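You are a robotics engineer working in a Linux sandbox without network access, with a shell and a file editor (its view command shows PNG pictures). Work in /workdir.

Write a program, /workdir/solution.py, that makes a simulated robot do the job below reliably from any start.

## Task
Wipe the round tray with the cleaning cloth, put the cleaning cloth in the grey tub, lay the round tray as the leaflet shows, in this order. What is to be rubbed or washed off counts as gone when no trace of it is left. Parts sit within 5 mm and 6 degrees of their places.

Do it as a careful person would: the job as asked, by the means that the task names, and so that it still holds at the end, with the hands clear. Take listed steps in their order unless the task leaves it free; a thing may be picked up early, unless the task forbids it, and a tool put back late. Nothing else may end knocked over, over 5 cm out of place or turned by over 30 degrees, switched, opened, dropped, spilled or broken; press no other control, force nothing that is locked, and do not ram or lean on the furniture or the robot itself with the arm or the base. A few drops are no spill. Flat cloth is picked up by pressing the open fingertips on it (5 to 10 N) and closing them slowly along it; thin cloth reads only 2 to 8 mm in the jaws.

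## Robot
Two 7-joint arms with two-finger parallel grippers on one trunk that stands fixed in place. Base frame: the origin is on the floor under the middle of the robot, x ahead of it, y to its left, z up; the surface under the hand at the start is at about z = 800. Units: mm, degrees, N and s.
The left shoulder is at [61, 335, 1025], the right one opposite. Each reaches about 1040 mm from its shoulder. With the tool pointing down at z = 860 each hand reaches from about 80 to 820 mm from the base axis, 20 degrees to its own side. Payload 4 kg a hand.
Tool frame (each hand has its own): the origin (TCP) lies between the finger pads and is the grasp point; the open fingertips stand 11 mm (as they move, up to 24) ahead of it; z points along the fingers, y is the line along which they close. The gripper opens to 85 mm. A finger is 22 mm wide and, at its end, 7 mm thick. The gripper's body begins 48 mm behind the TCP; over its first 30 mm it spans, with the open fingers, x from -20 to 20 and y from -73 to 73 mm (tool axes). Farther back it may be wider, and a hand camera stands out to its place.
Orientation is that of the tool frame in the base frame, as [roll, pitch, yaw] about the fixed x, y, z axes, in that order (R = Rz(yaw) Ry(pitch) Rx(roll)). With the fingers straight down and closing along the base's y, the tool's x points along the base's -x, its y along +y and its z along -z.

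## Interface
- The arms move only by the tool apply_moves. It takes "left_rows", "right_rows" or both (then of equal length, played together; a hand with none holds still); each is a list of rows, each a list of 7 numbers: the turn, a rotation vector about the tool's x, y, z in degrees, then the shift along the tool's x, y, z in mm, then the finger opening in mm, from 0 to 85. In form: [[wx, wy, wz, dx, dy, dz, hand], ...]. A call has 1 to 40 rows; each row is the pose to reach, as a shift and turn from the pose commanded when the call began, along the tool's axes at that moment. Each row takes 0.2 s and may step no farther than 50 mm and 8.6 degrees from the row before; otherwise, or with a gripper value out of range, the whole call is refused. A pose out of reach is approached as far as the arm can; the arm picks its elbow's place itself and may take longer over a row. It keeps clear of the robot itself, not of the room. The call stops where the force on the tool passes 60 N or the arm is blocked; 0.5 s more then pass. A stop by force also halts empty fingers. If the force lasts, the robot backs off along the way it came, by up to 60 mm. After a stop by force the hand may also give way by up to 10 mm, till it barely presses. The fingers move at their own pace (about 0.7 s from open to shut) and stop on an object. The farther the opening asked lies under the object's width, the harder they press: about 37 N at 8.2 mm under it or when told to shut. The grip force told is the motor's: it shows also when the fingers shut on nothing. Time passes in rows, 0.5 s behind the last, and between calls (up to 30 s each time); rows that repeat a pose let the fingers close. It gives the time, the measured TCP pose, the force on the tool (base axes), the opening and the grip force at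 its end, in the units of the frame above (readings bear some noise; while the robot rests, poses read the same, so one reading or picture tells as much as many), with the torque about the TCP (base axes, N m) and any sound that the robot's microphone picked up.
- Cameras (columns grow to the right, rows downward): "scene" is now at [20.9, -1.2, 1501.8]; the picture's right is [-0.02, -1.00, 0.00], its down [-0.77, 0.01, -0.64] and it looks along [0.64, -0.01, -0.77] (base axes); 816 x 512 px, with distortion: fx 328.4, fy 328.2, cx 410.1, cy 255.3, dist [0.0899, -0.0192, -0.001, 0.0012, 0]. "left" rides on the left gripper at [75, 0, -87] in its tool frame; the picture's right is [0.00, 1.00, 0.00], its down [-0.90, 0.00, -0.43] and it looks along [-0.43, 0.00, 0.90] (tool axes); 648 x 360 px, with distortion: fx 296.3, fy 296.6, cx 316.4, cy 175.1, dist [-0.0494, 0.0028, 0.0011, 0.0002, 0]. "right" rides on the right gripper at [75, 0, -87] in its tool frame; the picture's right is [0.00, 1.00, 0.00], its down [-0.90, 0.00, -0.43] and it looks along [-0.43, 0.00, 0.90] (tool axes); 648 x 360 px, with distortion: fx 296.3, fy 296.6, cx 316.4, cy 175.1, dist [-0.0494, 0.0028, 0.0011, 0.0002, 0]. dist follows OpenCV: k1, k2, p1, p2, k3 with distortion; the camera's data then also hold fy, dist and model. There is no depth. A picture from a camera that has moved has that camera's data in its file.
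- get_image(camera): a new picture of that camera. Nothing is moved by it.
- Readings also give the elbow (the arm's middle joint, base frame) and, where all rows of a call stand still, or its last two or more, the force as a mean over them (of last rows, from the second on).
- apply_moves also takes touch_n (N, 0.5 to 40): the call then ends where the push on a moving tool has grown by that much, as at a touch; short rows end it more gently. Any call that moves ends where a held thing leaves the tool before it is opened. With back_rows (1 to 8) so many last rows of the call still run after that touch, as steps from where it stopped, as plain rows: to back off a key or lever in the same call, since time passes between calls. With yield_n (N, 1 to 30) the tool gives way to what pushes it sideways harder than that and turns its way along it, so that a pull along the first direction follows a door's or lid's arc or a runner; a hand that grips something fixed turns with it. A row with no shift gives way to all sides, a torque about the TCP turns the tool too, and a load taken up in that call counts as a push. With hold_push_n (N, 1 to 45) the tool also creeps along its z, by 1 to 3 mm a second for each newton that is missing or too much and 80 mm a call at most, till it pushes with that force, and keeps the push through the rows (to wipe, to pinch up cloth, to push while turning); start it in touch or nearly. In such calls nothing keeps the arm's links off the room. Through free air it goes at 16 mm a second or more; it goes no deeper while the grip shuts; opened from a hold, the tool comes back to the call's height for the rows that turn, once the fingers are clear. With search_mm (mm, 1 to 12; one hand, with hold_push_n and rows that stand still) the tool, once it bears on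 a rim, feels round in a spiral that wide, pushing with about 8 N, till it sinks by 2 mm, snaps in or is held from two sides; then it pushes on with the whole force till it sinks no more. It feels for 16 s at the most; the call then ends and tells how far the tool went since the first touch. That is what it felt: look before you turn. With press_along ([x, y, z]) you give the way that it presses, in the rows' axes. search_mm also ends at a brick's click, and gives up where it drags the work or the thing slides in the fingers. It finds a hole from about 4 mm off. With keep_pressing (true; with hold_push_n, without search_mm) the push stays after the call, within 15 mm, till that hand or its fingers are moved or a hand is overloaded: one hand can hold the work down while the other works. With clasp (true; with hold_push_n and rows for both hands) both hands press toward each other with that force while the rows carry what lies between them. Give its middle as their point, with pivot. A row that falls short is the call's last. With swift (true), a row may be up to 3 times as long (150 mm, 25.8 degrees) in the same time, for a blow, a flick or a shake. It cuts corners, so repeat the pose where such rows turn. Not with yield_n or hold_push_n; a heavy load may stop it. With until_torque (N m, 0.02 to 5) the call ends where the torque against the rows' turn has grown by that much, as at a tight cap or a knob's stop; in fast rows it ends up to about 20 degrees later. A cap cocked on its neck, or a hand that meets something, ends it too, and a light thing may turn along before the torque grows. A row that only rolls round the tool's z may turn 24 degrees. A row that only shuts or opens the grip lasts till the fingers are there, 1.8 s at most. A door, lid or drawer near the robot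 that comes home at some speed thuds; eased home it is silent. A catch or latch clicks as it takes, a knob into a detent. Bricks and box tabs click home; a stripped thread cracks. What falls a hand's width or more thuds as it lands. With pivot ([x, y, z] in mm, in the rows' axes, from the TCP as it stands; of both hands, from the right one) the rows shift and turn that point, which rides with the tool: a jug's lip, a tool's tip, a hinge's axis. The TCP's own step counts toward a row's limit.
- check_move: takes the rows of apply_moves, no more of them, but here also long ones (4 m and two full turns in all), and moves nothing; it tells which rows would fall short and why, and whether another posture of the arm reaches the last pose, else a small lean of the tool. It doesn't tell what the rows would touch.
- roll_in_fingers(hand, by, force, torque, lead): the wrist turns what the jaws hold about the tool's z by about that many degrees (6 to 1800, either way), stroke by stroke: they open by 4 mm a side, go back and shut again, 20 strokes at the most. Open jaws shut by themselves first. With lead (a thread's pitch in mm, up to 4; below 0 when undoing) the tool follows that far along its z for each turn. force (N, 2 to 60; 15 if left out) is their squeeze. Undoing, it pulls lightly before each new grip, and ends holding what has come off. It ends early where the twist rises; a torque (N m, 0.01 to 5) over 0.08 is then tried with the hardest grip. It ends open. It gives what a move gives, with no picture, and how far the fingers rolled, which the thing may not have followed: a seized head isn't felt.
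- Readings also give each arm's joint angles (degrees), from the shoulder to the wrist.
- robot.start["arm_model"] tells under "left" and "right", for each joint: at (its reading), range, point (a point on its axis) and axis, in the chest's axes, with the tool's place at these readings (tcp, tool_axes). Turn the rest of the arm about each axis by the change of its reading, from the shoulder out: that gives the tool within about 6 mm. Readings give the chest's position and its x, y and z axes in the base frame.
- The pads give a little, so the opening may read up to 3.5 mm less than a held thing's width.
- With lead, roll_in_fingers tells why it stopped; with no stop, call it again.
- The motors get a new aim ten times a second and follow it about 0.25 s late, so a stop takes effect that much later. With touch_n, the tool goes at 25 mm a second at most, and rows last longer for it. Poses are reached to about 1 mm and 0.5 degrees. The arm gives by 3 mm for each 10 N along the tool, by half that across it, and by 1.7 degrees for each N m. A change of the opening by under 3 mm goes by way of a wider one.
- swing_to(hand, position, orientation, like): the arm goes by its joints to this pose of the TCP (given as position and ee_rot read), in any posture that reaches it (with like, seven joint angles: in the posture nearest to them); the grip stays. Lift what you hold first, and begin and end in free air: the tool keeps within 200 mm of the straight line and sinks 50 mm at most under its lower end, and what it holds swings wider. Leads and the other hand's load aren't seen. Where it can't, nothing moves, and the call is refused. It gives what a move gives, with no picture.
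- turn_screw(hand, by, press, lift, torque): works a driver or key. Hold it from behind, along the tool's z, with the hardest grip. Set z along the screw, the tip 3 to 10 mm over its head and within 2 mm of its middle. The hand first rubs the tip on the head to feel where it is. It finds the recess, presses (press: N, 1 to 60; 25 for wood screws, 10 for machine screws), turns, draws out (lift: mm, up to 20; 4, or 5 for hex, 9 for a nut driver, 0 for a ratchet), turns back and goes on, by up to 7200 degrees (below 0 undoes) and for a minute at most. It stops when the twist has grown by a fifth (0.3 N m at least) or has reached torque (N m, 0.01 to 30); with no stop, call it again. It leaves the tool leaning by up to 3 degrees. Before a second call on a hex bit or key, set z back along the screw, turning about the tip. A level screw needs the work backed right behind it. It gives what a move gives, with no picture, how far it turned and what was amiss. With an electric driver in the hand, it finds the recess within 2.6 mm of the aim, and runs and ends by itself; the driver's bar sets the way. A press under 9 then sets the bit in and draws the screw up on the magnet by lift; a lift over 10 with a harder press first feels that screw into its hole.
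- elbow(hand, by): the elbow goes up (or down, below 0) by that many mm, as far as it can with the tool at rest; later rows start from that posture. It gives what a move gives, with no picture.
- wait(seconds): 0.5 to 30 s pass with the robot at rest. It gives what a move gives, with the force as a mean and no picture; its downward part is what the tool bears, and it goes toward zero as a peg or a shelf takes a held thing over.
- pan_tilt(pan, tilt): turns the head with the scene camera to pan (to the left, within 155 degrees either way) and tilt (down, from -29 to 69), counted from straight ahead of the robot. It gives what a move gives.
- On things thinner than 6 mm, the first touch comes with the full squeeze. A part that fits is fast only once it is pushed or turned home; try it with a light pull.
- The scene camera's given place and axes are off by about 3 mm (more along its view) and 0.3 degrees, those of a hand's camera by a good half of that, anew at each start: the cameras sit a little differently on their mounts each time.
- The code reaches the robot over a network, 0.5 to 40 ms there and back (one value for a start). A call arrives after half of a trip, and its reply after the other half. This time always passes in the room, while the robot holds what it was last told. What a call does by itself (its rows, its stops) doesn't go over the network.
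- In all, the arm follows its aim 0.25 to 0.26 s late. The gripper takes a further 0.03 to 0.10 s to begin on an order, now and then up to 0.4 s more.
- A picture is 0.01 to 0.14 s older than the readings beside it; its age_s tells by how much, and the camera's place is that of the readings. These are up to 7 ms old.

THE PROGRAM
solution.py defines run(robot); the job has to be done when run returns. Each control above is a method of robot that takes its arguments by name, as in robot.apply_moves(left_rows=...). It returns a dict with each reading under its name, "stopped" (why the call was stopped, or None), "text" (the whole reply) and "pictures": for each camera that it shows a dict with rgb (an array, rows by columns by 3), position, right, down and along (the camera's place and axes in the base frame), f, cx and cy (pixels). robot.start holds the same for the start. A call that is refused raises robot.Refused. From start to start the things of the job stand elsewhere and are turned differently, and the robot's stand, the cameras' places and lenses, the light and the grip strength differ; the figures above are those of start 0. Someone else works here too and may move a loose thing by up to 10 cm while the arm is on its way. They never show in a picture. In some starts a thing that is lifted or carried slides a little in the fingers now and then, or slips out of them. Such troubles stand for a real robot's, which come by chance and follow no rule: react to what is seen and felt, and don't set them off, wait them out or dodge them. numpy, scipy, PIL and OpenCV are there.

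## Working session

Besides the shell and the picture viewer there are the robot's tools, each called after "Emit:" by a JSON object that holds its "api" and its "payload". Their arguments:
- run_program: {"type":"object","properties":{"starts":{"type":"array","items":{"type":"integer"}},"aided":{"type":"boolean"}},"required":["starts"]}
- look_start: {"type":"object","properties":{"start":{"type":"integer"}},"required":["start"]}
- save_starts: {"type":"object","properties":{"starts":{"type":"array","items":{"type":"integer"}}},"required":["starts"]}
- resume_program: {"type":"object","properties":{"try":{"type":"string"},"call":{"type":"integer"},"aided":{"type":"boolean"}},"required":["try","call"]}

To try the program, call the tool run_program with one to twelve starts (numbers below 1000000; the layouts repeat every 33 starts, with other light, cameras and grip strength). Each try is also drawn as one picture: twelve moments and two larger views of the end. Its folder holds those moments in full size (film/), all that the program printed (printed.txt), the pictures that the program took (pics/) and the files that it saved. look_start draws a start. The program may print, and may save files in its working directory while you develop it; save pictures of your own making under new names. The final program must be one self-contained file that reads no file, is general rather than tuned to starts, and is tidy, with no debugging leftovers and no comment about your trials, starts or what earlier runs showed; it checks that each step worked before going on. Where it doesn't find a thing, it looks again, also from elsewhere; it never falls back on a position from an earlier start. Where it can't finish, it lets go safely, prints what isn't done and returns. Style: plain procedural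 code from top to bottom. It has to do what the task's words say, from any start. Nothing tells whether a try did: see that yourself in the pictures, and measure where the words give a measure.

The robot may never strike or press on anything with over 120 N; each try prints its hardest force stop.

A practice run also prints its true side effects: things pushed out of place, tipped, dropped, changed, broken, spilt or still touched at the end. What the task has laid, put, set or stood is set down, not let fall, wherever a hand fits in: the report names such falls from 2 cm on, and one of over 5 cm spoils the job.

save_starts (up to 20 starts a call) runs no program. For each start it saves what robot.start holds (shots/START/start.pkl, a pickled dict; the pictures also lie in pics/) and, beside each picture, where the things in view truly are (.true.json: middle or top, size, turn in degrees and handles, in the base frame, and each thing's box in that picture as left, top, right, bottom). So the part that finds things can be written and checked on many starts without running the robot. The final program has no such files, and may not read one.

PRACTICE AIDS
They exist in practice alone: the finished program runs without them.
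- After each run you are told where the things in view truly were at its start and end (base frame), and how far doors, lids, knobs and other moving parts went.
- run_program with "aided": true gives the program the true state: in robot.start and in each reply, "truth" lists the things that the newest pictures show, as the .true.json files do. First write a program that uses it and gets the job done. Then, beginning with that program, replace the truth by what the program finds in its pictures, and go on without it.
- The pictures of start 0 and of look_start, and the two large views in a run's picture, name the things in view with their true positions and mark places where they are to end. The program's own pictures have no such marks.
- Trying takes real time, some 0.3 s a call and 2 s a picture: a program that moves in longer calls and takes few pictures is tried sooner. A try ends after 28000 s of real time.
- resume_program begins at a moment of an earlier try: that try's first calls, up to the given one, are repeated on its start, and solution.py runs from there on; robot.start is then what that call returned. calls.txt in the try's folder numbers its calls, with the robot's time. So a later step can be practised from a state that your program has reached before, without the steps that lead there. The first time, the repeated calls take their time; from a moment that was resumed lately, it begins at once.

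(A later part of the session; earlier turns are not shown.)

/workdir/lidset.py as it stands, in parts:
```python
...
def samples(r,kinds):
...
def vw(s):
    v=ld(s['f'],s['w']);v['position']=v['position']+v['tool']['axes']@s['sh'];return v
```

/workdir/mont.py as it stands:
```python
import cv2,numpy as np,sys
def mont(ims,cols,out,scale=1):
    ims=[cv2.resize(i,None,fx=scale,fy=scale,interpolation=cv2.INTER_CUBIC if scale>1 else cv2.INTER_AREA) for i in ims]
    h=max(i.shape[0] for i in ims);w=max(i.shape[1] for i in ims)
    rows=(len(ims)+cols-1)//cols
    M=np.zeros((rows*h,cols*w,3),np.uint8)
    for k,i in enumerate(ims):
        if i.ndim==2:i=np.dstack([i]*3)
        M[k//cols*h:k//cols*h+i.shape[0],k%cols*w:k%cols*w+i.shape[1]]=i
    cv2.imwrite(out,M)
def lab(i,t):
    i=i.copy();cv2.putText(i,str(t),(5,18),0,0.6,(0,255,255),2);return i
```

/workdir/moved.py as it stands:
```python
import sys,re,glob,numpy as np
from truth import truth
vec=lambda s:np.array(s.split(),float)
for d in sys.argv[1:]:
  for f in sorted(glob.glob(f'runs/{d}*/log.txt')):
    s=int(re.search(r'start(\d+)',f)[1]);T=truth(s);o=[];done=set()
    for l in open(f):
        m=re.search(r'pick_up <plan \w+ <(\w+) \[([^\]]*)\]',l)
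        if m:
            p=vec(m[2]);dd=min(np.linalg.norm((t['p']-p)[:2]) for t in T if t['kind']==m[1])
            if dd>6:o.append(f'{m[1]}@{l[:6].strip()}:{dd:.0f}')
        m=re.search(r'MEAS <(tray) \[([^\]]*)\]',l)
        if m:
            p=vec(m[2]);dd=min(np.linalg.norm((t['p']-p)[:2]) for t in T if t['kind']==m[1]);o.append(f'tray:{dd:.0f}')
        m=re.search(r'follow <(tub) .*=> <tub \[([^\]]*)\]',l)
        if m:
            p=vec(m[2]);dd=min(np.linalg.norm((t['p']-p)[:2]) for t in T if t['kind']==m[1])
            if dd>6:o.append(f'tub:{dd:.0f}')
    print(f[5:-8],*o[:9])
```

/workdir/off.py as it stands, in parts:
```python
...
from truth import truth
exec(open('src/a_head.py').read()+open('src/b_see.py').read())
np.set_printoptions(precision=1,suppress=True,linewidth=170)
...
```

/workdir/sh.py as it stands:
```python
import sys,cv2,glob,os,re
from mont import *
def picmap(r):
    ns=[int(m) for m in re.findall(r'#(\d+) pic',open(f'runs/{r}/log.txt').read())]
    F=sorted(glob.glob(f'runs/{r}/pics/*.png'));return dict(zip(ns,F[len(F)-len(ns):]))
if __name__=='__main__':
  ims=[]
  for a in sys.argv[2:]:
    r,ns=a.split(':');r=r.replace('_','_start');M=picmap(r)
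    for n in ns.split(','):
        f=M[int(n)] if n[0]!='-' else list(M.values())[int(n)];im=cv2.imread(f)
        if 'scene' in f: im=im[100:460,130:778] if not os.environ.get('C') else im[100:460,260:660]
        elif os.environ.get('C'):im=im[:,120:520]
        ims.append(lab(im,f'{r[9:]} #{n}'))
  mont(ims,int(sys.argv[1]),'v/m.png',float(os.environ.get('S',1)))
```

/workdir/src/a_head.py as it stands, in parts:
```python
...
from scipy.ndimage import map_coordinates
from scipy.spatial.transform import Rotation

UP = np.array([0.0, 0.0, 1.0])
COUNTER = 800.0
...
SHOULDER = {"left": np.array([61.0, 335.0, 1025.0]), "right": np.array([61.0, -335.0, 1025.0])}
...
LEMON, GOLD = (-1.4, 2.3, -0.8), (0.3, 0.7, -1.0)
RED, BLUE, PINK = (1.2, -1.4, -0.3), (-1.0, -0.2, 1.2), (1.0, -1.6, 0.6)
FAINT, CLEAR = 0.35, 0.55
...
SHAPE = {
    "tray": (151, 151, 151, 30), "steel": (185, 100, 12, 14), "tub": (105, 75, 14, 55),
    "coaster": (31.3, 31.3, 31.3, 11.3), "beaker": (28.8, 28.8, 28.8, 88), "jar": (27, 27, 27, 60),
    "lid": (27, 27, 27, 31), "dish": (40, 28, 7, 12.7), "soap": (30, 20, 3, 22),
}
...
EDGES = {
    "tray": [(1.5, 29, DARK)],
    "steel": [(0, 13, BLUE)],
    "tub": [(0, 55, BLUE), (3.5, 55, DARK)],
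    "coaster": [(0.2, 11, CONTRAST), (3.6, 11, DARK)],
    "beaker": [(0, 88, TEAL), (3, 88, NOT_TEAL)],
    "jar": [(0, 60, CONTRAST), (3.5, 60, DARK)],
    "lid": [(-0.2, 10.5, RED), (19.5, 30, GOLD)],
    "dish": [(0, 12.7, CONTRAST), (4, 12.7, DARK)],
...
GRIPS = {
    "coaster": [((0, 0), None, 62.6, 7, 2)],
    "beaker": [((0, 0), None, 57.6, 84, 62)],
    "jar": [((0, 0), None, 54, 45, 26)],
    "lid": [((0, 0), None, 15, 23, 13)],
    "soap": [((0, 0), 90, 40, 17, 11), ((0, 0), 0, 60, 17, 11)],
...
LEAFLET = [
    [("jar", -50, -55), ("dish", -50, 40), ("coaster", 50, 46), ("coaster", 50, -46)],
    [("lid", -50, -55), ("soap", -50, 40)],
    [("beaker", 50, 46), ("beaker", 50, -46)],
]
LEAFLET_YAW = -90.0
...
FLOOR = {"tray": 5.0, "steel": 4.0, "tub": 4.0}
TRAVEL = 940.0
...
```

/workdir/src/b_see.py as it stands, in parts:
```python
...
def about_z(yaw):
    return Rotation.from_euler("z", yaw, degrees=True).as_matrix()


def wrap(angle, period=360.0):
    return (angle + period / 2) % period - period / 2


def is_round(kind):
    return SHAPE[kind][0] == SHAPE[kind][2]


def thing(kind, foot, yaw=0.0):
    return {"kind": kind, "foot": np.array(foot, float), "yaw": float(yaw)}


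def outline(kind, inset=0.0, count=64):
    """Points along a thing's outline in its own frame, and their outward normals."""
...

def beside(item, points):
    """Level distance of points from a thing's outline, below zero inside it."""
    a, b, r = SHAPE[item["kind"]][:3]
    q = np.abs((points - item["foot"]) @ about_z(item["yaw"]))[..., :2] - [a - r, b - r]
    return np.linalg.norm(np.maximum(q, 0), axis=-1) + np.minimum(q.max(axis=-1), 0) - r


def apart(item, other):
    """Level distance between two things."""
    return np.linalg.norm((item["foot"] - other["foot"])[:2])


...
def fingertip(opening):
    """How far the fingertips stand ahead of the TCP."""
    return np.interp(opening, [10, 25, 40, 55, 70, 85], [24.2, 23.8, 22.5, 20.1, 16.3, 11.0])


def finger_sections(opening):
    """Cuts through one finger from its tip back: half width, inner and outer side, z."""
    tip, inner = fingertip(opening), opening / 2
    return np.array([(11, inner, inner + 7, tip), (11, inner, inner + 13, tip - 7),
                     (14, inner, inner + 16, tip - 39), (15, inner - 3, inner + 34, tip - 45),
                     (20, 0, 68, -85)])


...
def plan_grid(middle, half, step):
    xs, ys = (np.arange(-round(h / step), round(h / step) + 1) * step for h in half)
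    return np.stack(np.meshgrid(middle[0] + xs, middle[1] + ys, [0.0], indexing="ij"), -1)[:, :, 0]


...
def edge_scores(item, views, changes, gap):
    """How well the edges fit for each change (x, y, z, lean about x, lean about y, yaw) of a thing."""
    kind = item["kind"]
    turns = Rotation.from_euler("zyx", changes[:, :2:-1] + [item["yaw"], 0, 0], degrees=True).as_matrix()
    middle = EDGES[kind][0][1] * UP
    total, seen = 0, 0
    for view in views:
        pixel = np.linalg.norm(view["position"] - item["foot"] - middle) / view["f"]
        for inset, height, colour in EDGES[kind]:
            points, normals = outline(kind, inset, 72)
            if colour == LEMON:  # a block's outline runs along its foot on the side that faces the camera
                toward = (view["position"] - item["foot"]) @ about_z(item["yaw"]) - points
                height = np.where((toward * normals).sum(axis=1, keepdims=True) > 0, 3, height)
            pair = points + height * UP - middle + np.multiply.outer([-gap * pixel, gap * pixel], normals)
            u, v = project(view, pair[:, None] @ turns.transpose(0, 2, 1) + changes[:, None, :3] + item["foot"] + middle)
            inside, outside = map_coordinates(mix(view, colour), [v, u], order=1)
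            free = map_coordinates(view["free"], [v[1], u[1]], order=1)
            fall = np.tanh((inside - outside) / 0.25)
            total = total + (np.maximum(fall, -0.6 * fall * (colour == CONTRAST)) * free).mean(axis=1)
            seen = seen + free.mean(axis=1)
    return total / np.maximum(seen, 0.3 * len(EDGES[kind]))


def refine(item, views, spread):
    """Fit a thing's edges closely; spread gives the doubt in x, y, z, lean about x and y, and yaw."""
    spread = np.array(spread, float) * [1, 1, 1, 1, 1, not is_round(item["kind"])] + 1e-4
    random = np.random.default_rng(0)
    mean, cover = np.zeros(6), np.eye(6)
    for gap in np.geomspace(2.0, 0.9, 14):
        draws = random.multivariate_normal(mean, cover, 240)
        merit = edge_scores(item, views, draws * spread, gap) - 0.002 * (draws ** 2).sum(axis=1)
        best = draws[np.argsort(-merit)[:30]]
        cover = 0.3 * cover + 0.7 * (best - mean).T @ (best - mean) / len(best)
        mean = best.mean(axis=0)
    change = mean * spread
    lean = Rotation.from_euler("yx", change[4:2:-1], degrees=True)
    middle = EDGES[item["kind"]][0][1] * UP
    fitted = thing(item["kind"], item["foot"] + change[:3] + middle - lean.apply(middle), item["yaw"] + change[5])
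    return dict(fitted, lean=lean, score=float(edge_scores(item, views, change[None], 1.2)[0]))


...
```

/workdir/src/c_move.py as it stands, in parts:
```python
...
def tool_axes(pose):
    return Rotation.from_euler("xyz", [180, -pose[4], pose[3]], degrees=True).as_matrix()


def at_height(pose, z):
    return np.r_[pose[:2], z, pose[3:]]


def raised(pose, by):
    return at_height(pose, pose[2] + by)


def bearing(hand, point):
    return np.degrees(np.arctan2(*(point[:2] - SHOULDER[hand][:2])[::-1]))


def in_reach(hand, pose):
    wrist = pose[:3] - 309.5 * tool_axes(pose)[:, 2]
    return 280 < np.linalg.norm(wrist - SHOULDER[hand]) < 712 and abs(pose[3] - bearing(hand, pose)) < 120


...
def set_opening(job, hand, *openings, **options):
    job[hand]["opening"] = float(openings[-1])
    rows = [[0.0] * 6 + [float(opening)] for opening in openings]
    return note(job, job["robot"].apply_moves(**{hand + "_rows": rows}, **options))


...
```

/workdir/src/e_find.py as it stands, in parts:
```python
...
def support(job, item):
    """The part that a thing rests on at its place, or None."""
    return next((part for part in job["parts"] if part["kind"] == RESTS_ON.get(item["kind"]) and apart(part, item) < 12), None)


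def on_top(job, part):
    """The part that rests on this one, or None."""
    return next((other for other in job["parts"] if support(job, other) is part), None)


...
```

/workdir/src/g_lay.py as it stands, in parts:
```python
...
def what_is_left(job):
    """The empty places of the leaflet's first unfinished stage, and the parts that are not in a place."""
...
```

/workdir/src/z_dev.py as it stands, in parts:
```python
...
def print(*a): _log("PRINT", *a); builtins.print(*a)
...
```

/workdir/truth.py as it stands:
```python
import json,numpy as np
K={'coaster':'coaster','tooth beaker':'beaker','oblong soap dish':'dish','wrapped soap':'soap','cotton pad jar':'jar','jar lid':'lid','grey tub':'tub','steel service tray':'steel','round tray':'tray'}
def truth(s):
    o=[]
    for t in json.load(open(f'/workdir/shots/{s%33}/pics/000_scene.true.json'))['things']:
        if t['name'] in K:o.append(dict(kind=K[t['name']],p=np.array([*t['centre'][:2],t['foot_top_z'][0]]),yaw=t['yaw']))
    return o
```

```bash
cd /workdir && grep -E "SURVEY|plan_next|held thing" runs/015_start105/log.txt | cut -c1-420; python -c "
from truth import truth
for t in truth(105):print(t)"; grep -E "SURVEY|plan_next|held thing" runs/015_start117/log.txt | tail -7| cut -c1-220
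```

```text
  22.9   SURVEY <lid [561.3 174.9 800. ] y0.0 s0.72> <soap [390.3 110.4 804. ] y-90.6 s0.76> <beaker [480.3  30.9 804. ] y0.0 s0.69> <beaker [495.3 -53.1 804. ] y0.0 s0.63> <dish [424.8 207.9 804. ] y-12.8 s0.75> <jar [526.8 405.9 800. ] y0.0 s0.69> <coaster [375.3 -48.6 804. ] y0.0 s0.67> <coaster [391.8  30.9 804. ] y0.0 s0.66> <steel [433.7  75.7 800. ] y-89.8 s0.64> <tub [ 489.8 -274.6  800. ] y-90.9 s0.56>
 127.8 plan_next [<jar [ 691.7 -249.6  805. ] y-90.0> <dish [ 691.7 -154.6  805. ] y-90.0> <coaster [ 791.7 -148.6  805. ] y-90.0>] [<lid [561.3 174.9 800. ] y0.0 s0.72> <soap [390.3 110.4 804. ] y-90.6 s0.76> <beaker [480.3  30.9 804. ] y0.0 s0.69>] => <plan right <dish [424.8 207.9 804. ] y-12.8 s0.75>->[ 691.7 -154.6  805. ] w4 take[461.8 199.5 833.7  77.2   0. ] put[ 691.7 -192.6  834.7   -0.     0. ] c30.0 wide2
 156.8 plan_next [<jar [ 691.7 -249.6  805. ] y-90.0> <coaster [ 791.7 -148.6  805. ] y-90.0> <coaster [ 791.7 -240.6  805. ] y-90.0>] [<lid [561.3 174.9 800. ] y0.0 s0.72> <soap [389.5 112.2 804. ] y-89.8 s0.76> <beaker [480.3  30.9 804. ] y0.0 s0.69>] => <plan right <coaster [375.3 -48.6 804. ] y0.0 s0.67>->[ 791.7 -148.6  805. ] w62.6 take[369.  -49.9 827.   12.   22. ] put[ 785.3 -149.9  828.    12.    22. ] c6.8
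 172.9   #89 r n24 [398.9 -57.4 939.2] w 50.5 f [-0.2 -1.2  0.3] q [ -87  -36 -101  110  -42   53   14] stopped in row 7 (right hand): the held thing left the tool
 189.8   SURVEY <dish [ 691.7 -153.7  805. ] y-90.1 s0.75> <lid [561.7 174.4 800. ] y0.0 s0.73> <soap [390.7 109.9 804. ] y-90.6 s0.75> <beaker [444.7 -62.6 804. ] y0.0 s0.70> <beaker [482.2  30.4 804. ] y0.0 s0.69> <jar [527.2 406.9 800. ] y0.0 s0.67> <coaster [369.7 -50.6 804. ] y0.0 s0.65> <coaster [393.7  30.4 804. ] y0.0 s0.63> <steel [434.5  75.5 800. ] y-89.7 s0.64> <tub [ 490.9 -277.7  800. ] y-90.4 s0.61>
 189.8 plan_next [<jar [ 691.7 -249.6  805. ] y-90.0> <coaster [ 791.7 -148.6  805. ] y-90.0> <coaster [ 791.7 -240.6  805. ] y-90.0>] [<lid [561.7 174.4 800. ] y0.0 s0.73> <soap [390.7 109.9 804. ] y-90.6 s0.75> <beaker [444.7 -62.6 804. ] y0.0 s0.70>] => <plan right <coaster [369.7 -50.6 804. ] y0.0 s0.65>->[ 791.7 -148.6  805. ] w62.6 take[363.3 -49.2 827.  -12.   22. ] put[ 785.3 -149.9  828.    12.    22. ] c5.6
 233.3 plan_next [<jar [ 691.7 -249.6  805. ] y-90.0> <coaster [ 791.7 -240.6  805. ] y-90.0>] [<lid [561.7 174.4 800. ] y0.0 s0.73> <soap [390.7 109.9 804. ] y-90.6 s0.75> <beaker [444.7 -62.6 804. ] y0.0 s0.70>] => <plan right <coaster [388.7  30.7 804. ] y0.0 s0.63>->[ 791.7 -240.6  805. ] w62.6 take[385.4  28.3 826.4  36.   15. ] put[ 787.9 -242.3  827.4   24.    15. ] c6.9 wide73.6>
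 262.6 plan_next [<jar [ 691.7 -249.6  805. ] y-90.0>] [<lid [561.7 174.4 800. ] y0.0 s0.73> <soap [389.1 113.7 804. ] y-89.7 s0.75> <beaker [444.6 -63.5 804. ] y0.0 s0.70>] => <plan left <jar [527.2 406.9 800. ] y0.0 s0.67>->[379.   10.2 804. ] w54 take[527.2 406.9 846.3  12.    0. ] put[379.   10.2 850.3 -36.    0. ] c17.4 wide72>
 305.1 plan_next [<jar [ 691.7 -249.6  805. ] y-90.0>] [<lid [561.7 174.4 800. ] y0.0 s0.73> <soap [389.1 113.7 804. ] y-89.7 s0.75> <beaker [444.6 -63.5 804. ] y0.0 s0.70>] => <plan right <jar [380.    8.7 804. ] y0.0 s0.67>->[ 691.7 -249.6  805. ] w54 take[380.    8.7 850.3   0.    0. ] put[ 691.7 -249.6  851.3    0.     0. ] c18.4 wide72>
 333.9 plan_next [<lid [ 691.7 -248.7  857.7] y-90.0> <soap [ 691.7 -154.   810. ] y-90.0>] [<lid [561.7 174.4 800. ] y0.0 s0.73> <soap [389.1 113.7 804. ] y-89.7 s0.75> <beaker [444.6 -63.1 804. ] y0.0 s0.70>] => <plan right <lid [561.7 174.4 800. ] y0.0 s0.73>->[ 691.7 -248.7  857.7] w15 take[557.4 173.5 839.1  12.   15. ] put[ 687.5 -249.6  896.8   12.    15. ] c11.6 wide33>
 358.2 plan_next [<soap [ 691.7 -154.   810. ] y-90.0>] [<soap [389.1 113.7 804. ] y-89.7 s0.75> <beaker [444.6 -63.1 804. ] y0.0 s0.70> <beaker [482.2  30.4 804. ] y0.0 s0.69>] => <plan right <soap [389.1 113.7 804. ] y-89.7 s0.75>->[ 691.7 -154.   810. ] w40 take[389.1 113.7 837.5  90.3   0. ] put[ 691.7 -154.   843.5   90.     0. ] c11.2 wide58>
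 387.2 plan_next [<beaker [ 792.  -148.2  810. ] y-90.0> <beaker [ 791.1 -239.7  810. ] y-90.0>] [<beaker [444.6 -63.1 804. ] y0.0 s0.70> <beaker [482.7  30.4 804. ] y0.0 s0.69>] => <plan right <beaker [444.6 -63.1 804. ] y0.0 s0.70>->[ 792.  -148.2  810. ] w57.6 take[444.6 -63.1 888.1  36.   22. ] put[ 791.9 -148.2  894.1   12.    22. ] c30.0 wide75.6>
 409.5 plan_next [<beaker [ 791.1 -239.7  810. ] y-90.0>] [<beaker [482.7  30.4 804. ] y0.0 s0.69>] => <plan right <beaker [482.7  30.4 804. ] y0.0 s0.69>->[ 791.1 -239.7  810. ] w57.6 take[482.8  30.5 887.6  36.   15. ] put[ 791.2 -239.7  893.6    0.    15. ] c16.6 wide75.6>
{'kind': 'tray', 'p': array([ 742., -195.,  800.]), 'yaw': -90.0}
{'kind': 'coaster', 'p': array([389.,  30., 804.]), 'yaw': -90.0}
{'kind': 'beaker', 'p': array([481.,  30., 804.]), 'yaw': -90.0}
{'kind': 'coaster', 'p': array([371., -50., 804.]), 'yaw': 89.0}
{'kind': 'beaker', 'p': array([496., -55., 804.]), 'yaw': 41.0}
{'kind': 'dish', 'p': array([423., 207., 804.]), 'yaw': -14.0}
{'kind': 'soap', 'p': array([389., 113., 804.]), 'yaw': -90.0}
{'kind': 'jar', 'p': array([528., 406., 800.]), 'yaw': -12.0}
{'kind': 'lid', 'p': array([564., 172., 800.]), 'yaw': -148.0}
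{'kind': 'tub', 'p': array([ 490., -277.,  800.]), 'yaw': -91.0}
{'kind': 'steel', 'p': array([435.,  75., 800.]), 'yaw': -90.0}
 748.9 plan_next [<soap [642.4 -54.7 810. ] y-90.0>] [<soap [338.3 212.6 804. ] y-90.6 s0.84> <beaker [402.8  17.6 804. ] y0.0 s0.72> <beaker [431.3 130.1 804. ] y0.0 s0.65>] => <plan right <soap [338.3 212.6 804. ] y-90
 766.4   #481 r n22 [476.4  93.3 948.6] w 28.6 f [ 1.9 -2.2  0.3] q [-122  -46 -147   59  -23   80   60] stopped in row 12 (right hand): the held thing left the tool
 785.5   SURVEY <dish [642.5 -54.6 805. ] y-90.5 s0.82> <jar [ 642.3 -150.4  805. ] y-90.0 s0.87> <coaster [742.5 -47.4 805. ] y-90.0 s0.80> <coaster [ 740.5 -141.8  805. ] y-90.0 s0.58> <lid [ 641.5 -149.   857.7] y-90.
 785.5 plan_next [<soap [642.4 -54.7 810. ] y-90.0>] [<soap [515.3 104.6 800. ] y-132.3 s0.67> <beaker [401.3  17.6 804. ] y0.0 s0.73> <beaker [431.3 128.6 804. ] y0.0 s0.66>] => <plan left <soap [515.3 104.6 800. ] y-13
 826.9 plan_next [<soap [642.4 -54.7 810. ] y-90.0>] [<soap [338.7 174.5 804. ] y-91.5 s0.67> <beaker [401.3  17.6 804. ] y0.0 s0.73> <beaker [430.3 129.8 804. ] y0.0 s0.66>] => <plan right <soap [338.7 174.5 804. ] y-91
 858.6 plan_next [<beaker [742.5 -47.9 810. ] y-90.0> <beaker [ 741.1 -141.5  810. ] y-90.0>] [<beaker [401.3  17.6 804. ] y0.0 s0.73> <beaker [430.3 129.1 804. ] y0.0 s0.66>] => <plan right <beaker [401.3  17.6 804. ] y
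 884.7 plan_next [<beaker [ 741.1 -141.5  810. ] y-90.0>] [<beaker [430.3 129.1 804. ] y0.0 s0.66>] => <plan right <beaker [430.3 129.1 804. ] y0.0 s0.66>->[ 741.1 -141.5  810. ] w57.6 take[430.4 129.2 887.6  48.   15. ]
```

```bash
cd /workdir && awk '$1>127 && $1<174' runs/015_start105/log.txt | grep -E "pic|confirm <beaker|pick_up" | cut -c1-110; N=$(awk '$1>127 && $1<174' runs/015_start105/log.txt | grep -oP '#\K\d+(?= pic)' | paste -sd,); S=0.7 python sh.py 3 015_105:$N
```

```text
 127.8   #60 pic right
 131.4   #62 pic right
 136.1   #64 pic right
 140.5 pick_up <plan right <dish [422.9 207.7 804. ] y-13.1 s0.75>->[ 691.7 -154.6  805. ] w56 take[423.1 207.
 147.5   #71 pic right
 156.8   #78 pic right
 160.4   #80 pic right
 164.6   #82 pic right
 170.2 pick_up <plan right <coaster [370.4 -49.6 804. ] y0.0 s0.67>->[ 791.7 -148.6  805. ] w62.6 take[366.2 -
```

View /workdir/v/m.png

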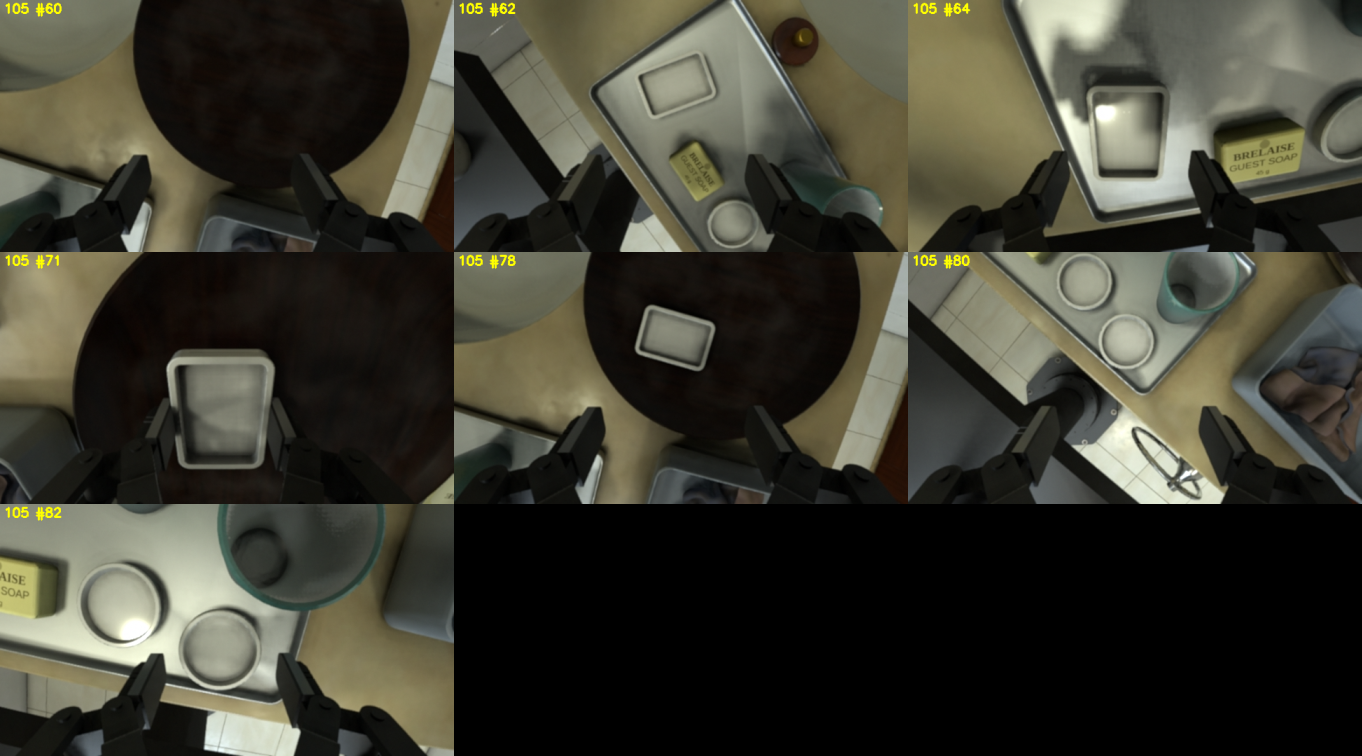

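```bash
cd /workdir && awk '$1>21 && $1<128' runs/015_start105/log.txt | grep -E "pic" | cut -c1-30 | paste -sd' '; N=$(awk '$1>21 && $1<125' runs/015_start105/log.txt | grep -oP '#\K\d+(?= pic)' | paste -sd,); S=0.55 python sh.py 4 015_105:$N
```

```text
  22.9   #13 pic right   38.1   #15 pic right   41.4   #17 pic right   44.6   #19 pic right   48.8   #21 pic right   95.8   #37 pic right   98.7   #39 pic right  101.4   #41 pic right  105.1   #43 pic right  108.5   #45 pic right  120.0   #52 pic right  123.2   #54 pic right  125.0   #56 pic right  126.5   #58 pic right  127.8   #60 pic right
```

View /workdir/v/m.png

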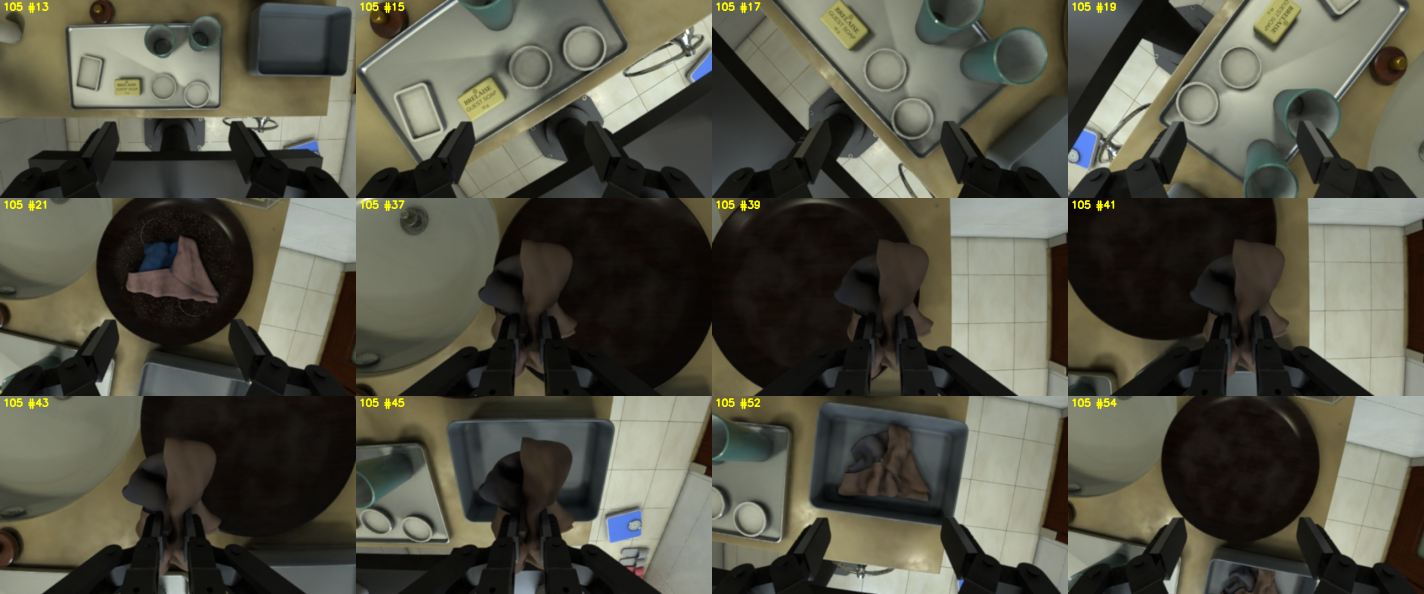

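```bash
cd /workdir && cp -r src src_v2
python - <<'E'
import re
def sub(f,a,b,n=1):
    s=open(f).read(); assert s.count(a)>=1,(f,a); open(f,'w').write(s.replace(a,b) if n==0 else s.replace(a,b,n))
f='src/a_head.py'
sub(f,"from scipy.spatial.transform import Rotation","from scipy.sparse import csgraph, csr_matrix\nfrom scipy.spatial import cKDTree\nfrom scipy.spatial.transform import Rotation")
sub(f,"RED, BLUE, PINK = (1.2, -1.4, -0.3)","RED, BLUE, PINK = (2.4, -2.0, -0.3)")
sub(f,"(19.5, 30, GOLD)","(19, 30, GOLD)")
sub(f,"None, 15, 23, 13)","None, 17.7, 23, 13)")
sub(f,'''    [("jar", -50, -55), ("dish", -50, 40), ("coaster", 50, 46), ("coaster", 50, -46)],
    [("lid", -50, -55), ("soap", -50, 40)],
    [("beaker", 50, 46), ("beaker", 50, -46)],
''','''    [("jar", -50, -55), ("coaster", 50, -46), ("coaster", 50, 46), ("dish", -50, 40)],
    [("lid", -50, -55), ("beaker", 50, -46), ("beaker", 50, 46), ("soap", -50, 40)],
''')
f='src/b_see.py'
sub(f,'''def thing(kind, foot, yaw=0.0):
    return {"kind": kind, "foot": np.array(foot, float), "yaw": float(yaw)}
''','''def thing(kind, foot, yaw=0.0, lean=(0, 0, 0)):
    """The foot is the middle of a thing's underside; its lean is a rotation vector in degrees."""
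    return {"kind": kind, "foot": np.array(foot, float), "yaw": float(yaw), "lean": np.array(lean, float)}


def axes_of(item):
    return Rotation.from_rotvec(item["lean"], degrees=True).as_matrix() @ about_z(item["yaw"])


def leans(item):
    return np.linalg.norm(item["lean"]) > 5
''')
sub(f,'''def beside(item, points):''','''def underside(item):
    edge = outline(item["kind"], count=32)[0]
    return item["foot"] + np.r_[edge, edge[::2] / 2] @ axes_of(item).T


def beside(item, points):''')
sub(f,'''    turns = Rotation.from_euler("zyx", changes[:, :2:-1] + [item["yaw"], 0, 0], degrees=True).as_matrix()
    middle = EDGES[kind][0][1] * UP
''','''    leaned = Rotation.from_rotvec(item["lean"] + changes[:, [3, 4, 5]] * [1, 1, 0], degrees=True)
    turns = (leaned * Rotation.from_rotvec(np.outer(item["yaw"] + changes[:, 5], UP), degrees=True)).as_matrix()
    middle = EDGES[kind][0][1] * UP
    places = item["foot"] + axes_of(item) @ middle + changes[:, None, :3]
''')
sub(f,'''toward = (view["position"] - item["foot"]) @ about_z(item["yaw"]) - points''','''toward = (view["position"] - item["foot"]) @ axes_of(item) - points''')
sub(f,'''turns.transpose(0, 2, 1) + changes[:, None, :3] + item["foot"] + middle)''','''turns.transpose(0, 2, 1) + places)''')
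sub(f,'''    lean = Rotation.from_euler("yx", change[4:2:-1], degrees=True)
    middle = EDGES[item["kind"]][0][1] * UP
    fitted = thing(item["kind"], item["foot"] + change[:3] + middle - lean.apply(middle), item["yaw"] + change[5])
    return dict(fitted, lean=lean, score=float(edge_scores(item, views, change[None], 1.2)[0]))
''','''    fitted = thing(item["kind"], item["foot"] + change[:3], item["yaw"] + change[5], item["lean"] + [*change[3:5], 0])
    fitted["foot"] += (axes_of(item) - axes_of(fitted)) @ UP * EDGES[item["kind"]][0][1]
    return dict(fitted, score=float(edge_scores(item, views, change[None], 1.2)[0]))
''')
sub(f,"changes[:, [3, 4, 5]] * [1, 1, 0]","changes[:, 3:] * [1, 1, 0]")
f='src/c_move.py'
sub(f,'''    return Rotation.from_euler("xyz", [180, -pose[4], pose[3]], degrees=True).as_matrix()''',
'''    return Rotation.from_euler("xyz", pose[..., [4, 4, 3]] * [0, -1, 1] + [180, 0, 0], degrees=True).as_matrix()''')
sub(f,'''    return np.degrees(np.arctan2(*(point[:2] - SHOULDER[hand][:2])[::-1]))''',
'''    return np.degrees(np.arctan2(point[..., 1] - SHOULDER[hand][1], point[..., 0] - SHOULDER[hand][0]))''')
sub(f,'''    wrist = pose[:3] - 309.5 * tool_axes(pose)[:, 2]
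    return 280 < np.linalg.norm(wrist - SHOULDER[hand]) < 712 and abs(pose[3] - bearing(hand, pose)) < 120''',
'''    stretch = np.linalg.norm(pose[..., :3] - 309.5 * tool_axes(pose)[..., 2] - SHOULDER[hand], axis=-1)
    return (280 < stretch) & (stretch < 712) & (np.abs(pose[..., 3] - bearing(hand, pose)) < 120)''')
sub(f,'''    job[hand]["opening"] = float(openings[-1])
    rows = [[0.0] * 6 + [float(opening)] for opening in openings]
''','''    rows = [[0.0] * 6 + [float(opening)] for opening in np.clip(openings, 0, 85)]
    job[hand]["opening"] = rows[-1][6]
''')
E
cat > src/d_plan.py <<'E'


# ---------------------------------------------------------------- planning

def hand_points(opening):
    """Points on the outside of the hand, in the tool frame."""
    cuts = finger_sections(opening)
    cuts = np.concatenate([np.linspace(a, b, n) for a, b, n in zip(cuts, cuts[1:], (2, 5, 2, 5))])
    points = [(sx * x, side * y, z) for x, y0, y1, z in cuts for y in np.linspace(y0, y1, 3)
              for sx in (-1, -0.33, 0.33, 1) for side in (-1, 1)]
    for x0, x1, y, z in ((-20, 20, 22, -48), (-55, -20, 15, -82), (62, 97, 14, -84), (-38, 38, 38, -100)):
        points += [(x, side * y, z) for x in np.linspace(x0, x1, 4) for side in (-1, 0, 1)]
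    return np.array(points)


def gaps_to(item, points):
    """How far points are beside a thing, and how far over it; trays and the tub are hollow."""
    out = beside(item, points)
    over = points[..., 2] - item["foot"][2] - SHAPE[item["kind"]][3]
    if item["kind"] == "tray":
        over = over - np.minimum(out + 5, 0)
    if item["kind"] in FLOOR:
        out = np.maximum(out, -out - {"tray": 30, "steel": 5, "tub": 12}[item["kind"]])
    return out, over


def clearance(things, points):
    return min([30.0] + [np.maximum(*gaps_to(item, points)).min() for item in things])


def others(job, part, place):
    """What stands in the way at a place: all but the part itself and what it rests on there."""
    return [job[kind] for kind in FLOOR] + [
        other for other in job["parts"] if other is not part and other is not support(job, place)]


def grip_pose(item, grip, heading, tilt):
    """The hand's pose for a grip; the tilt counts from the thing's own upright."""
    offset, _, width, contact, tips = grip
    upright = axes_of(item)[:, 2] @ about_z(heading)
    pose = np.r_[item["foot"] + axes_of(item) @ [*offset, contact], heading,
                 tilt - np.degrees(np.arctan2(upright[0], upright[2]))]
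    slant = np.radians(tilt)
    pose[:3] += tool_axes(pose)[:, 2] * ((contact - tips - 11 * abs(np.sin(slant))) / np.cos(slant) - fingertip(width))
    return pose


def rate_poses(job, hand, part, place, grip, heading, tilt):
    """Merit, clearance, pose and opening for the hand that holds the part at a place."""
    pose = grip_pose(place, grip, heading, tilt)
    top = max(TRAVEL, pose[2] - place["foot"][2] + COUNTER + 115)
    if not (in_reach(hand, pose) and in_reach(hand, at_height(pose, top))):
        return []
    axes, near = tool_axes(pose), [item for item in others(job, part, place) if beside(item, pose[:3]) < 130]
    failures = sum(np.linalg.norm((pose - failed) * [1, 1, 1, 0.4, 1]) < 12 for failed in job["failed grips"])
    cost = ((heading - bearing(hand, pose)) / 80) ** 2 + 4 * failures + 40 * abs(axes[:, 1] @ axes_of(place)[:, 2])
    clear, rated = 30.0, []
    for gap in (3, 5.5, 9):
        opening = min(85.0, grip[2] + 2 * gap)
        clear = min(clear, clearance(near, pose[:3] + hand_points(opening) @ axes.T))
        if clear > 1:
            merit = min(clear, 7) + 2 * min(clear, 3) + 0.4 * min(clear, gap) + 0.03 * clear - cost
            rated.append((merit, clear, pose, opening))
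    return rated


def best_pose(job, hand, part, place, grip, side, tilt, turns=(0,)):
    """The best rated way to have the part in this grip at a place, or None."""
    rated = []
    for turn in turns:
        turned, ahead = dict(place, yaw=place["yaw"] + turn), bearing(hand, place["foot"])
        for heading in range(0, 360, 12) if side is None else [turned["yaw"] + grip[1] + side]:
            rated += rate_poses(job, hand, part, turned, grip, ahead + wrap(heading - ahead), tilt)
    return max(rated, key=lambda rating: rating[0], default=None)


def plan_transfer(job, hand, part, goal):
    """The best way for one hand to take a part to a goal, or None."""
    best, kind = None, part["kind"]
    if clearance(others(job, part, goal), underside(goal)) < 1:
        return None
    for grip in GRIPS[kind]:
        pinch = grip[2] < 10
        for side, tilt in product([None] if is_round(kind) else [90, -90], (0, 6) if pinch else (0, 8, 15, 22, 30)):
            take = best_pose(job, hand, part, part, grip, side, tilt)
            put = take and best_pose(job, hand, part, goal, grip, side, tilt, (0, 180) if kind == "dish" else (0,))
            if put:
                merit = take[0] + put[0] - tilt / 10 - 10 * pinch
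                if best is None or merit > best["merit"]:
                    best = {"merit": merit, "clear": min(take[1], put[1]), "hand": hand, "part": part, "goal": goal,
                            "grip": grip, "take": take[2], "wide": take[3], "put": put[2], "loose": put[3]}
    return best


def near_basin(job, points):
    return (points[..., 0] > job["tray"]["foot"][0] - 150) & (beside(job["tray"], points) > 30)


def plan_route(job, plan, start, end, margin):
    """Stops from one pose to another that keep the held part low, round tall things and off the basin."""
    part, take, steel = plan["part"], plan["take"], job["steel"]["foot"]
    corners = np.array([start[:2], end[:2], steel[:2] - 60, steel[:2] + [150, 130]])
    spots = plan_grid((corners.min(axis=0) + corners.max(axis=0)) / 2, np.ptp(corners, axis=0) / 2 + 12, 12)
    spots = np.r_[[start[:2], end[:2]], spots.reshape(-1, 3)[:, :2]]
    gone, left = (np.linalg.norm(spots - pose[:2], axis=1) + 0.1 for pose in (start, end))
    poses = start + np.outer(gone / (gone + left), end - start)
    poses[:, :3] = np.c_[spots, np.zeros(len(spots))]
    load = np.r_[(underside(part) - take[:3]) @ tool_axes(take), hand_points(plan["grip"][2])]
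    points = poses[:, None, :3] + load @ tool_axes(poses).transpose(0, 2, 1)
    hang, wide = -points[..., 2].min(axis=1), np.minimum(margin, 0.8 + 0.3 * np.minimum(gone, left))
    poses[:, 2] = COUNTER + FLOOR["tray"] + margin + hang
    for item in [job[kind] for kind in FLOOR] + [other for other in job["parts"] if other is not part]:
        near = beside(item, poses[:, :3]) < 150
        out, over = gaps_to(item, points[near])
        poses[near, 2] = np.maximum(poses[near, 2], np.where(out < wide[near, None], margin - over, 0).max(axis=1))
    risk = 1 + ((poses[:, 2] - hang - COUNTER) / 25) ** 2
    risk += 100 * near_basin(job, poses[:, :3]) + 1000 * ~in_reach(plan["hand"], poses)
    a, b = cKDTree(spots).query_pairs(28, output_type="ndarray").T
    costs = (np.linalg.norm(spots[a] - spots[b], axis=1) + 2) * np.maximum(risk[a], risk[b])
    onward = csgraph.dijkstra(csr_matrix((costs, (a, b)), shape=(len(spots),) * 2), False, 1, True)[1]
    chain = [0]
    while chain[-1] != 1:
        chain.append(onward[chain[-1]])
    stops = poses[chain]
    way = np.r_[0, np.cumsum(np.linalg.norm(np.diff(stops[:, :2], axis=0), axis=1))]
    stops[:, 2] = (stops[:, 2] - np.maximum(np.abs(way - way[:, None]) - 28, 0)).max(axis=1)
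    return [*stops, end]


def free_places(job, part):
    """The roomiest spots on the steel tray for setting a part down in between."""
    steel, size = job["steel"], SHAPE[part["kind"]][0]
    spots = plan_grid((0, 0), np.array(SHAPE["steel"][:2]) - size - 20, 8).reshape(-1, 3)
    spots = steel["foot"] + spots @ about_z(steel["yaw"]).T + FLOOR["steel"] * UP
    room = np.min([beside(item, spots) for item in job["parts"]] + [8 - 2 * beside(steel, spots) - size], axis=0) - size
    worth = np.minimum(room, 45) - np.linalg.norm(spots - SHOULDER["right"], axis=1) / 40
    places = []
    while len(places) < 5 and room[worth.argmax()] > 10 and worth.max() > -100:
        places.append(spots[worth.argmax()])
        worth[np.linalg.norm(spots - places[-1], axis=1) < 45] = -100
    yaws = [0] if is_round(part["kind"]) else LEAFLET_YAW + np.array([0, 45, -45, 90, -90])
    return [thing(part["kind"], spot, yaw) for spot in places for yaw in yaws]


def plan_relay(job, part, goal):
    """The best way to set a part down where the right hand can take it on to its goal."""
    best = None
    for place in free_places(job, part):
        kept = dict(part)
        part.update(place)
        onward = plan_transfer(job, "right", part, goal)
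        part.update(kept)
        for hand in ("right", "left") if onward else ():
            plan = plan_transfer(job, hand, part, place)
            if plan:
                plan.update(merit=plan["merit"] + onward["merit"], clear=min(plan["clear"], onward["clear"]))
                best = plan if best is None or plan["merit"] > best["merit"] else best
        if best and best["clear"] > 6:
            break
    return best


def plan_aside(job, part):
    """A way to get a part out of the way, or None."""
    for place in free_places(job, part):
        plan = plan_transfer(job, "right", part, place) or plan_transfer(job, "left", part, place)
        if plan:
            return plan
    return None


def plan_next(job, goals, spare):
    """Choose the next transfer: straight to a goal if it can be, else a relay, else clear a neighbour away."""
    pairs = [(part, goal) for goal in goals for part in spare if part["kind"] == goal["kind"]]
    pairs.sort(key=lambda pair: apart(*pair) if apart(*pair) < 30 else 30)
    for part in [part for part in spare if leans(part)] + [on_top(job, part) for part, _ in pairs]:
        plan = part and plan_aside(job, part)
        if plan:
            return plan
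    best = None
    for relay in (False, True):
        for part, goal in pairs:
            plan = plan_relay(job, part, goal) if relay else plan_transfer(job, "right", part, goal)
            if plan and (best is None or plan["clear"] > best["clear"]):
                best = plan
                if best["clear"] > 4:
                    return best
        if best and best["clear"] > 2:
            return best
    for part, goal in pairs:
        for other in sorted(spare, key=lambda item: beside(item, part["foot"])):
            if other is not part and min(beside(other, part["foot"]), beside(other, goal["foot"])) < 80:
                plan = plan_aside(job, other)
                if plan:
                    return plan
    return best
E
cat > t4.py <<'E'
from off import *
from multiprocessing import Pool
for n in 'c_move d_plan e_find f_wipe g_lay'.split(): exec(open(f'src/{n}.py').read())
def one(s):
    T=[thing(t['kind'],t['p'],t['yaw']) for t in truth(s)];t0=time.time()
    job={t['kind']:t for t in T if t['kind'] in FLOOR};job['parts']=[dict(t,tries=0) for t in T if t['kind'] in GRIPS];job['failed grips']=[]
    line=f'{s:2d} ';im=np.full((600,900,3),255,np.uint8);c=job['tray']['foot'];H=[]
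    px=lambda p:np.c_[720-(p[:,1]-c[1]),150-(p[:,0]-c[0])].astype(np.int32)
    for t in T:cv2.polylines(im,[cv2.convexHull(px(underside(t)))],True,(0,150,0) if t['kind']=='beaker' else (0,0,0),2)
    for n in range(20):
        goals,spare=what_is_left(job)
        if not goals:break
        p=plan_next(job,goals,spare)
        if p is None:line+='FAIL ';break
        fin=any(p['goal'] is g for g in goals)
        R=np.array(plan_route(job,p,raised(p['take'],12),raised(p['put'],20),14));h=R[:,2]-(p['take'][2]-p['part']['foot'][2])-800
        L=np.linalg.norm(np.diff(R[:,:3],axis=0),axis=1)
        for a,b,z in zip(px(R),px(R)[1:],h):cv2.line(im,tuple(a.tolist()),tuple(b.tolist()),(255,0,0) if z<35 else (0,180,255) if z<60 else (0,0,255),3)
        line+=('' if fin else p['hand'][0].upper()+'>')+p['part']['kind'][:2]+('P' if p['grip'][2]<10 else '')+' t%d c%.0f h%.0f|'%(p['take'][4],p['clear'],h.max())
        H.append((L.sum(),L[h[1:]>60].sum(),len(R)));p['part'].update(p['goal'])
    return line+'%.0fs'%(time.time()-t0),im,H
with Pool(2) as P:R=P.map(one,list(map(int,sys.argv[1:])))
for r in R:print(r[0])
print(np.mean(sum([r[2] for r in R],[]),axis=0))
from mont import *
mont([r[1] for r in R[:9]],3,'v/m.png',0.5)
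E
time python t4.py 0 1 2 3 4 5 6 7 8
```

```text
 0 ja t30 c30 h44|co t15 c7 h49|co t15 c6 h54|L>diP t0 c10 h49|di t22 c10 h49|li t0 c25 h79|be t15 c27 h44|be t22 c11 h44|so t0 c7 h44|7s
 1 ja t15 c17 h44|co t8 c15 h44|co t15 c19 h44|di t8 c5 h44|li t30 c28 h79|be t15 c28 h44|be t22 c26 h44|so t0 c7 h44|5s
 2 ja t30 c30 h44|co t8 c8 h44|co t8 c8 h44|di t0 c5 h59|li t0 c28 h79|be t8 c30 h44|be t15 c18 h44|L>so t0 c6 h28|so t0 c7 h44|5s
 3 ja t0 c13 h44|co t8 c7 h49|co t8 c5 h69|di t0 c5 h59|li t0 c26 h79|be t8 c30 h44|be t8 c11 h44|so t0 c7 h44|5s
 4 ja t8 c16 h44|co t8 c17 h44|co t8 c8 h44|di t0 c17 h44|li t0 c29 h79|be t15 c30 h44|be t15 c18 h44|so t0 c7 h44|4s
 5 ja t0 c28 h44|co t22 c8 h44|co t15 c6 h44|di t0 c5 h59|li t15 c29 h79|be t15 c27 h44|be t22 c11 h44|so t0 c7 h44|4s
 6 co t15 c7 h45|co t22 c7 h45|diP t0 c30 h69|L>ja t0 c16 h40|ja t0 c16 h69|li t15 c12 h79|be t15 c25 h44|be t22 c11 h44|so t0 c7 h44|6s
 7 ja t8 c19 h44|co t15 c12 h44|co t22 c7 h44|di t0 c5 h61|li t22 c13 h79|be t8 c30 h44|be t15 c18 h44|so t0 c7 h44|3s
 8 ja t8 c29 h44|co t8 c17 h49|co t8 c5 h49|L>diP t0 c8 h44|di t0 c8 h59|li t0 c18 h79|be t22 c30 h44|be t15 c18 h44|so t0 c7 h44|3s
[512.5  20.9  23.9]
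real	0m22.591s
user	0m39.265s
sys	0m3.987s
```

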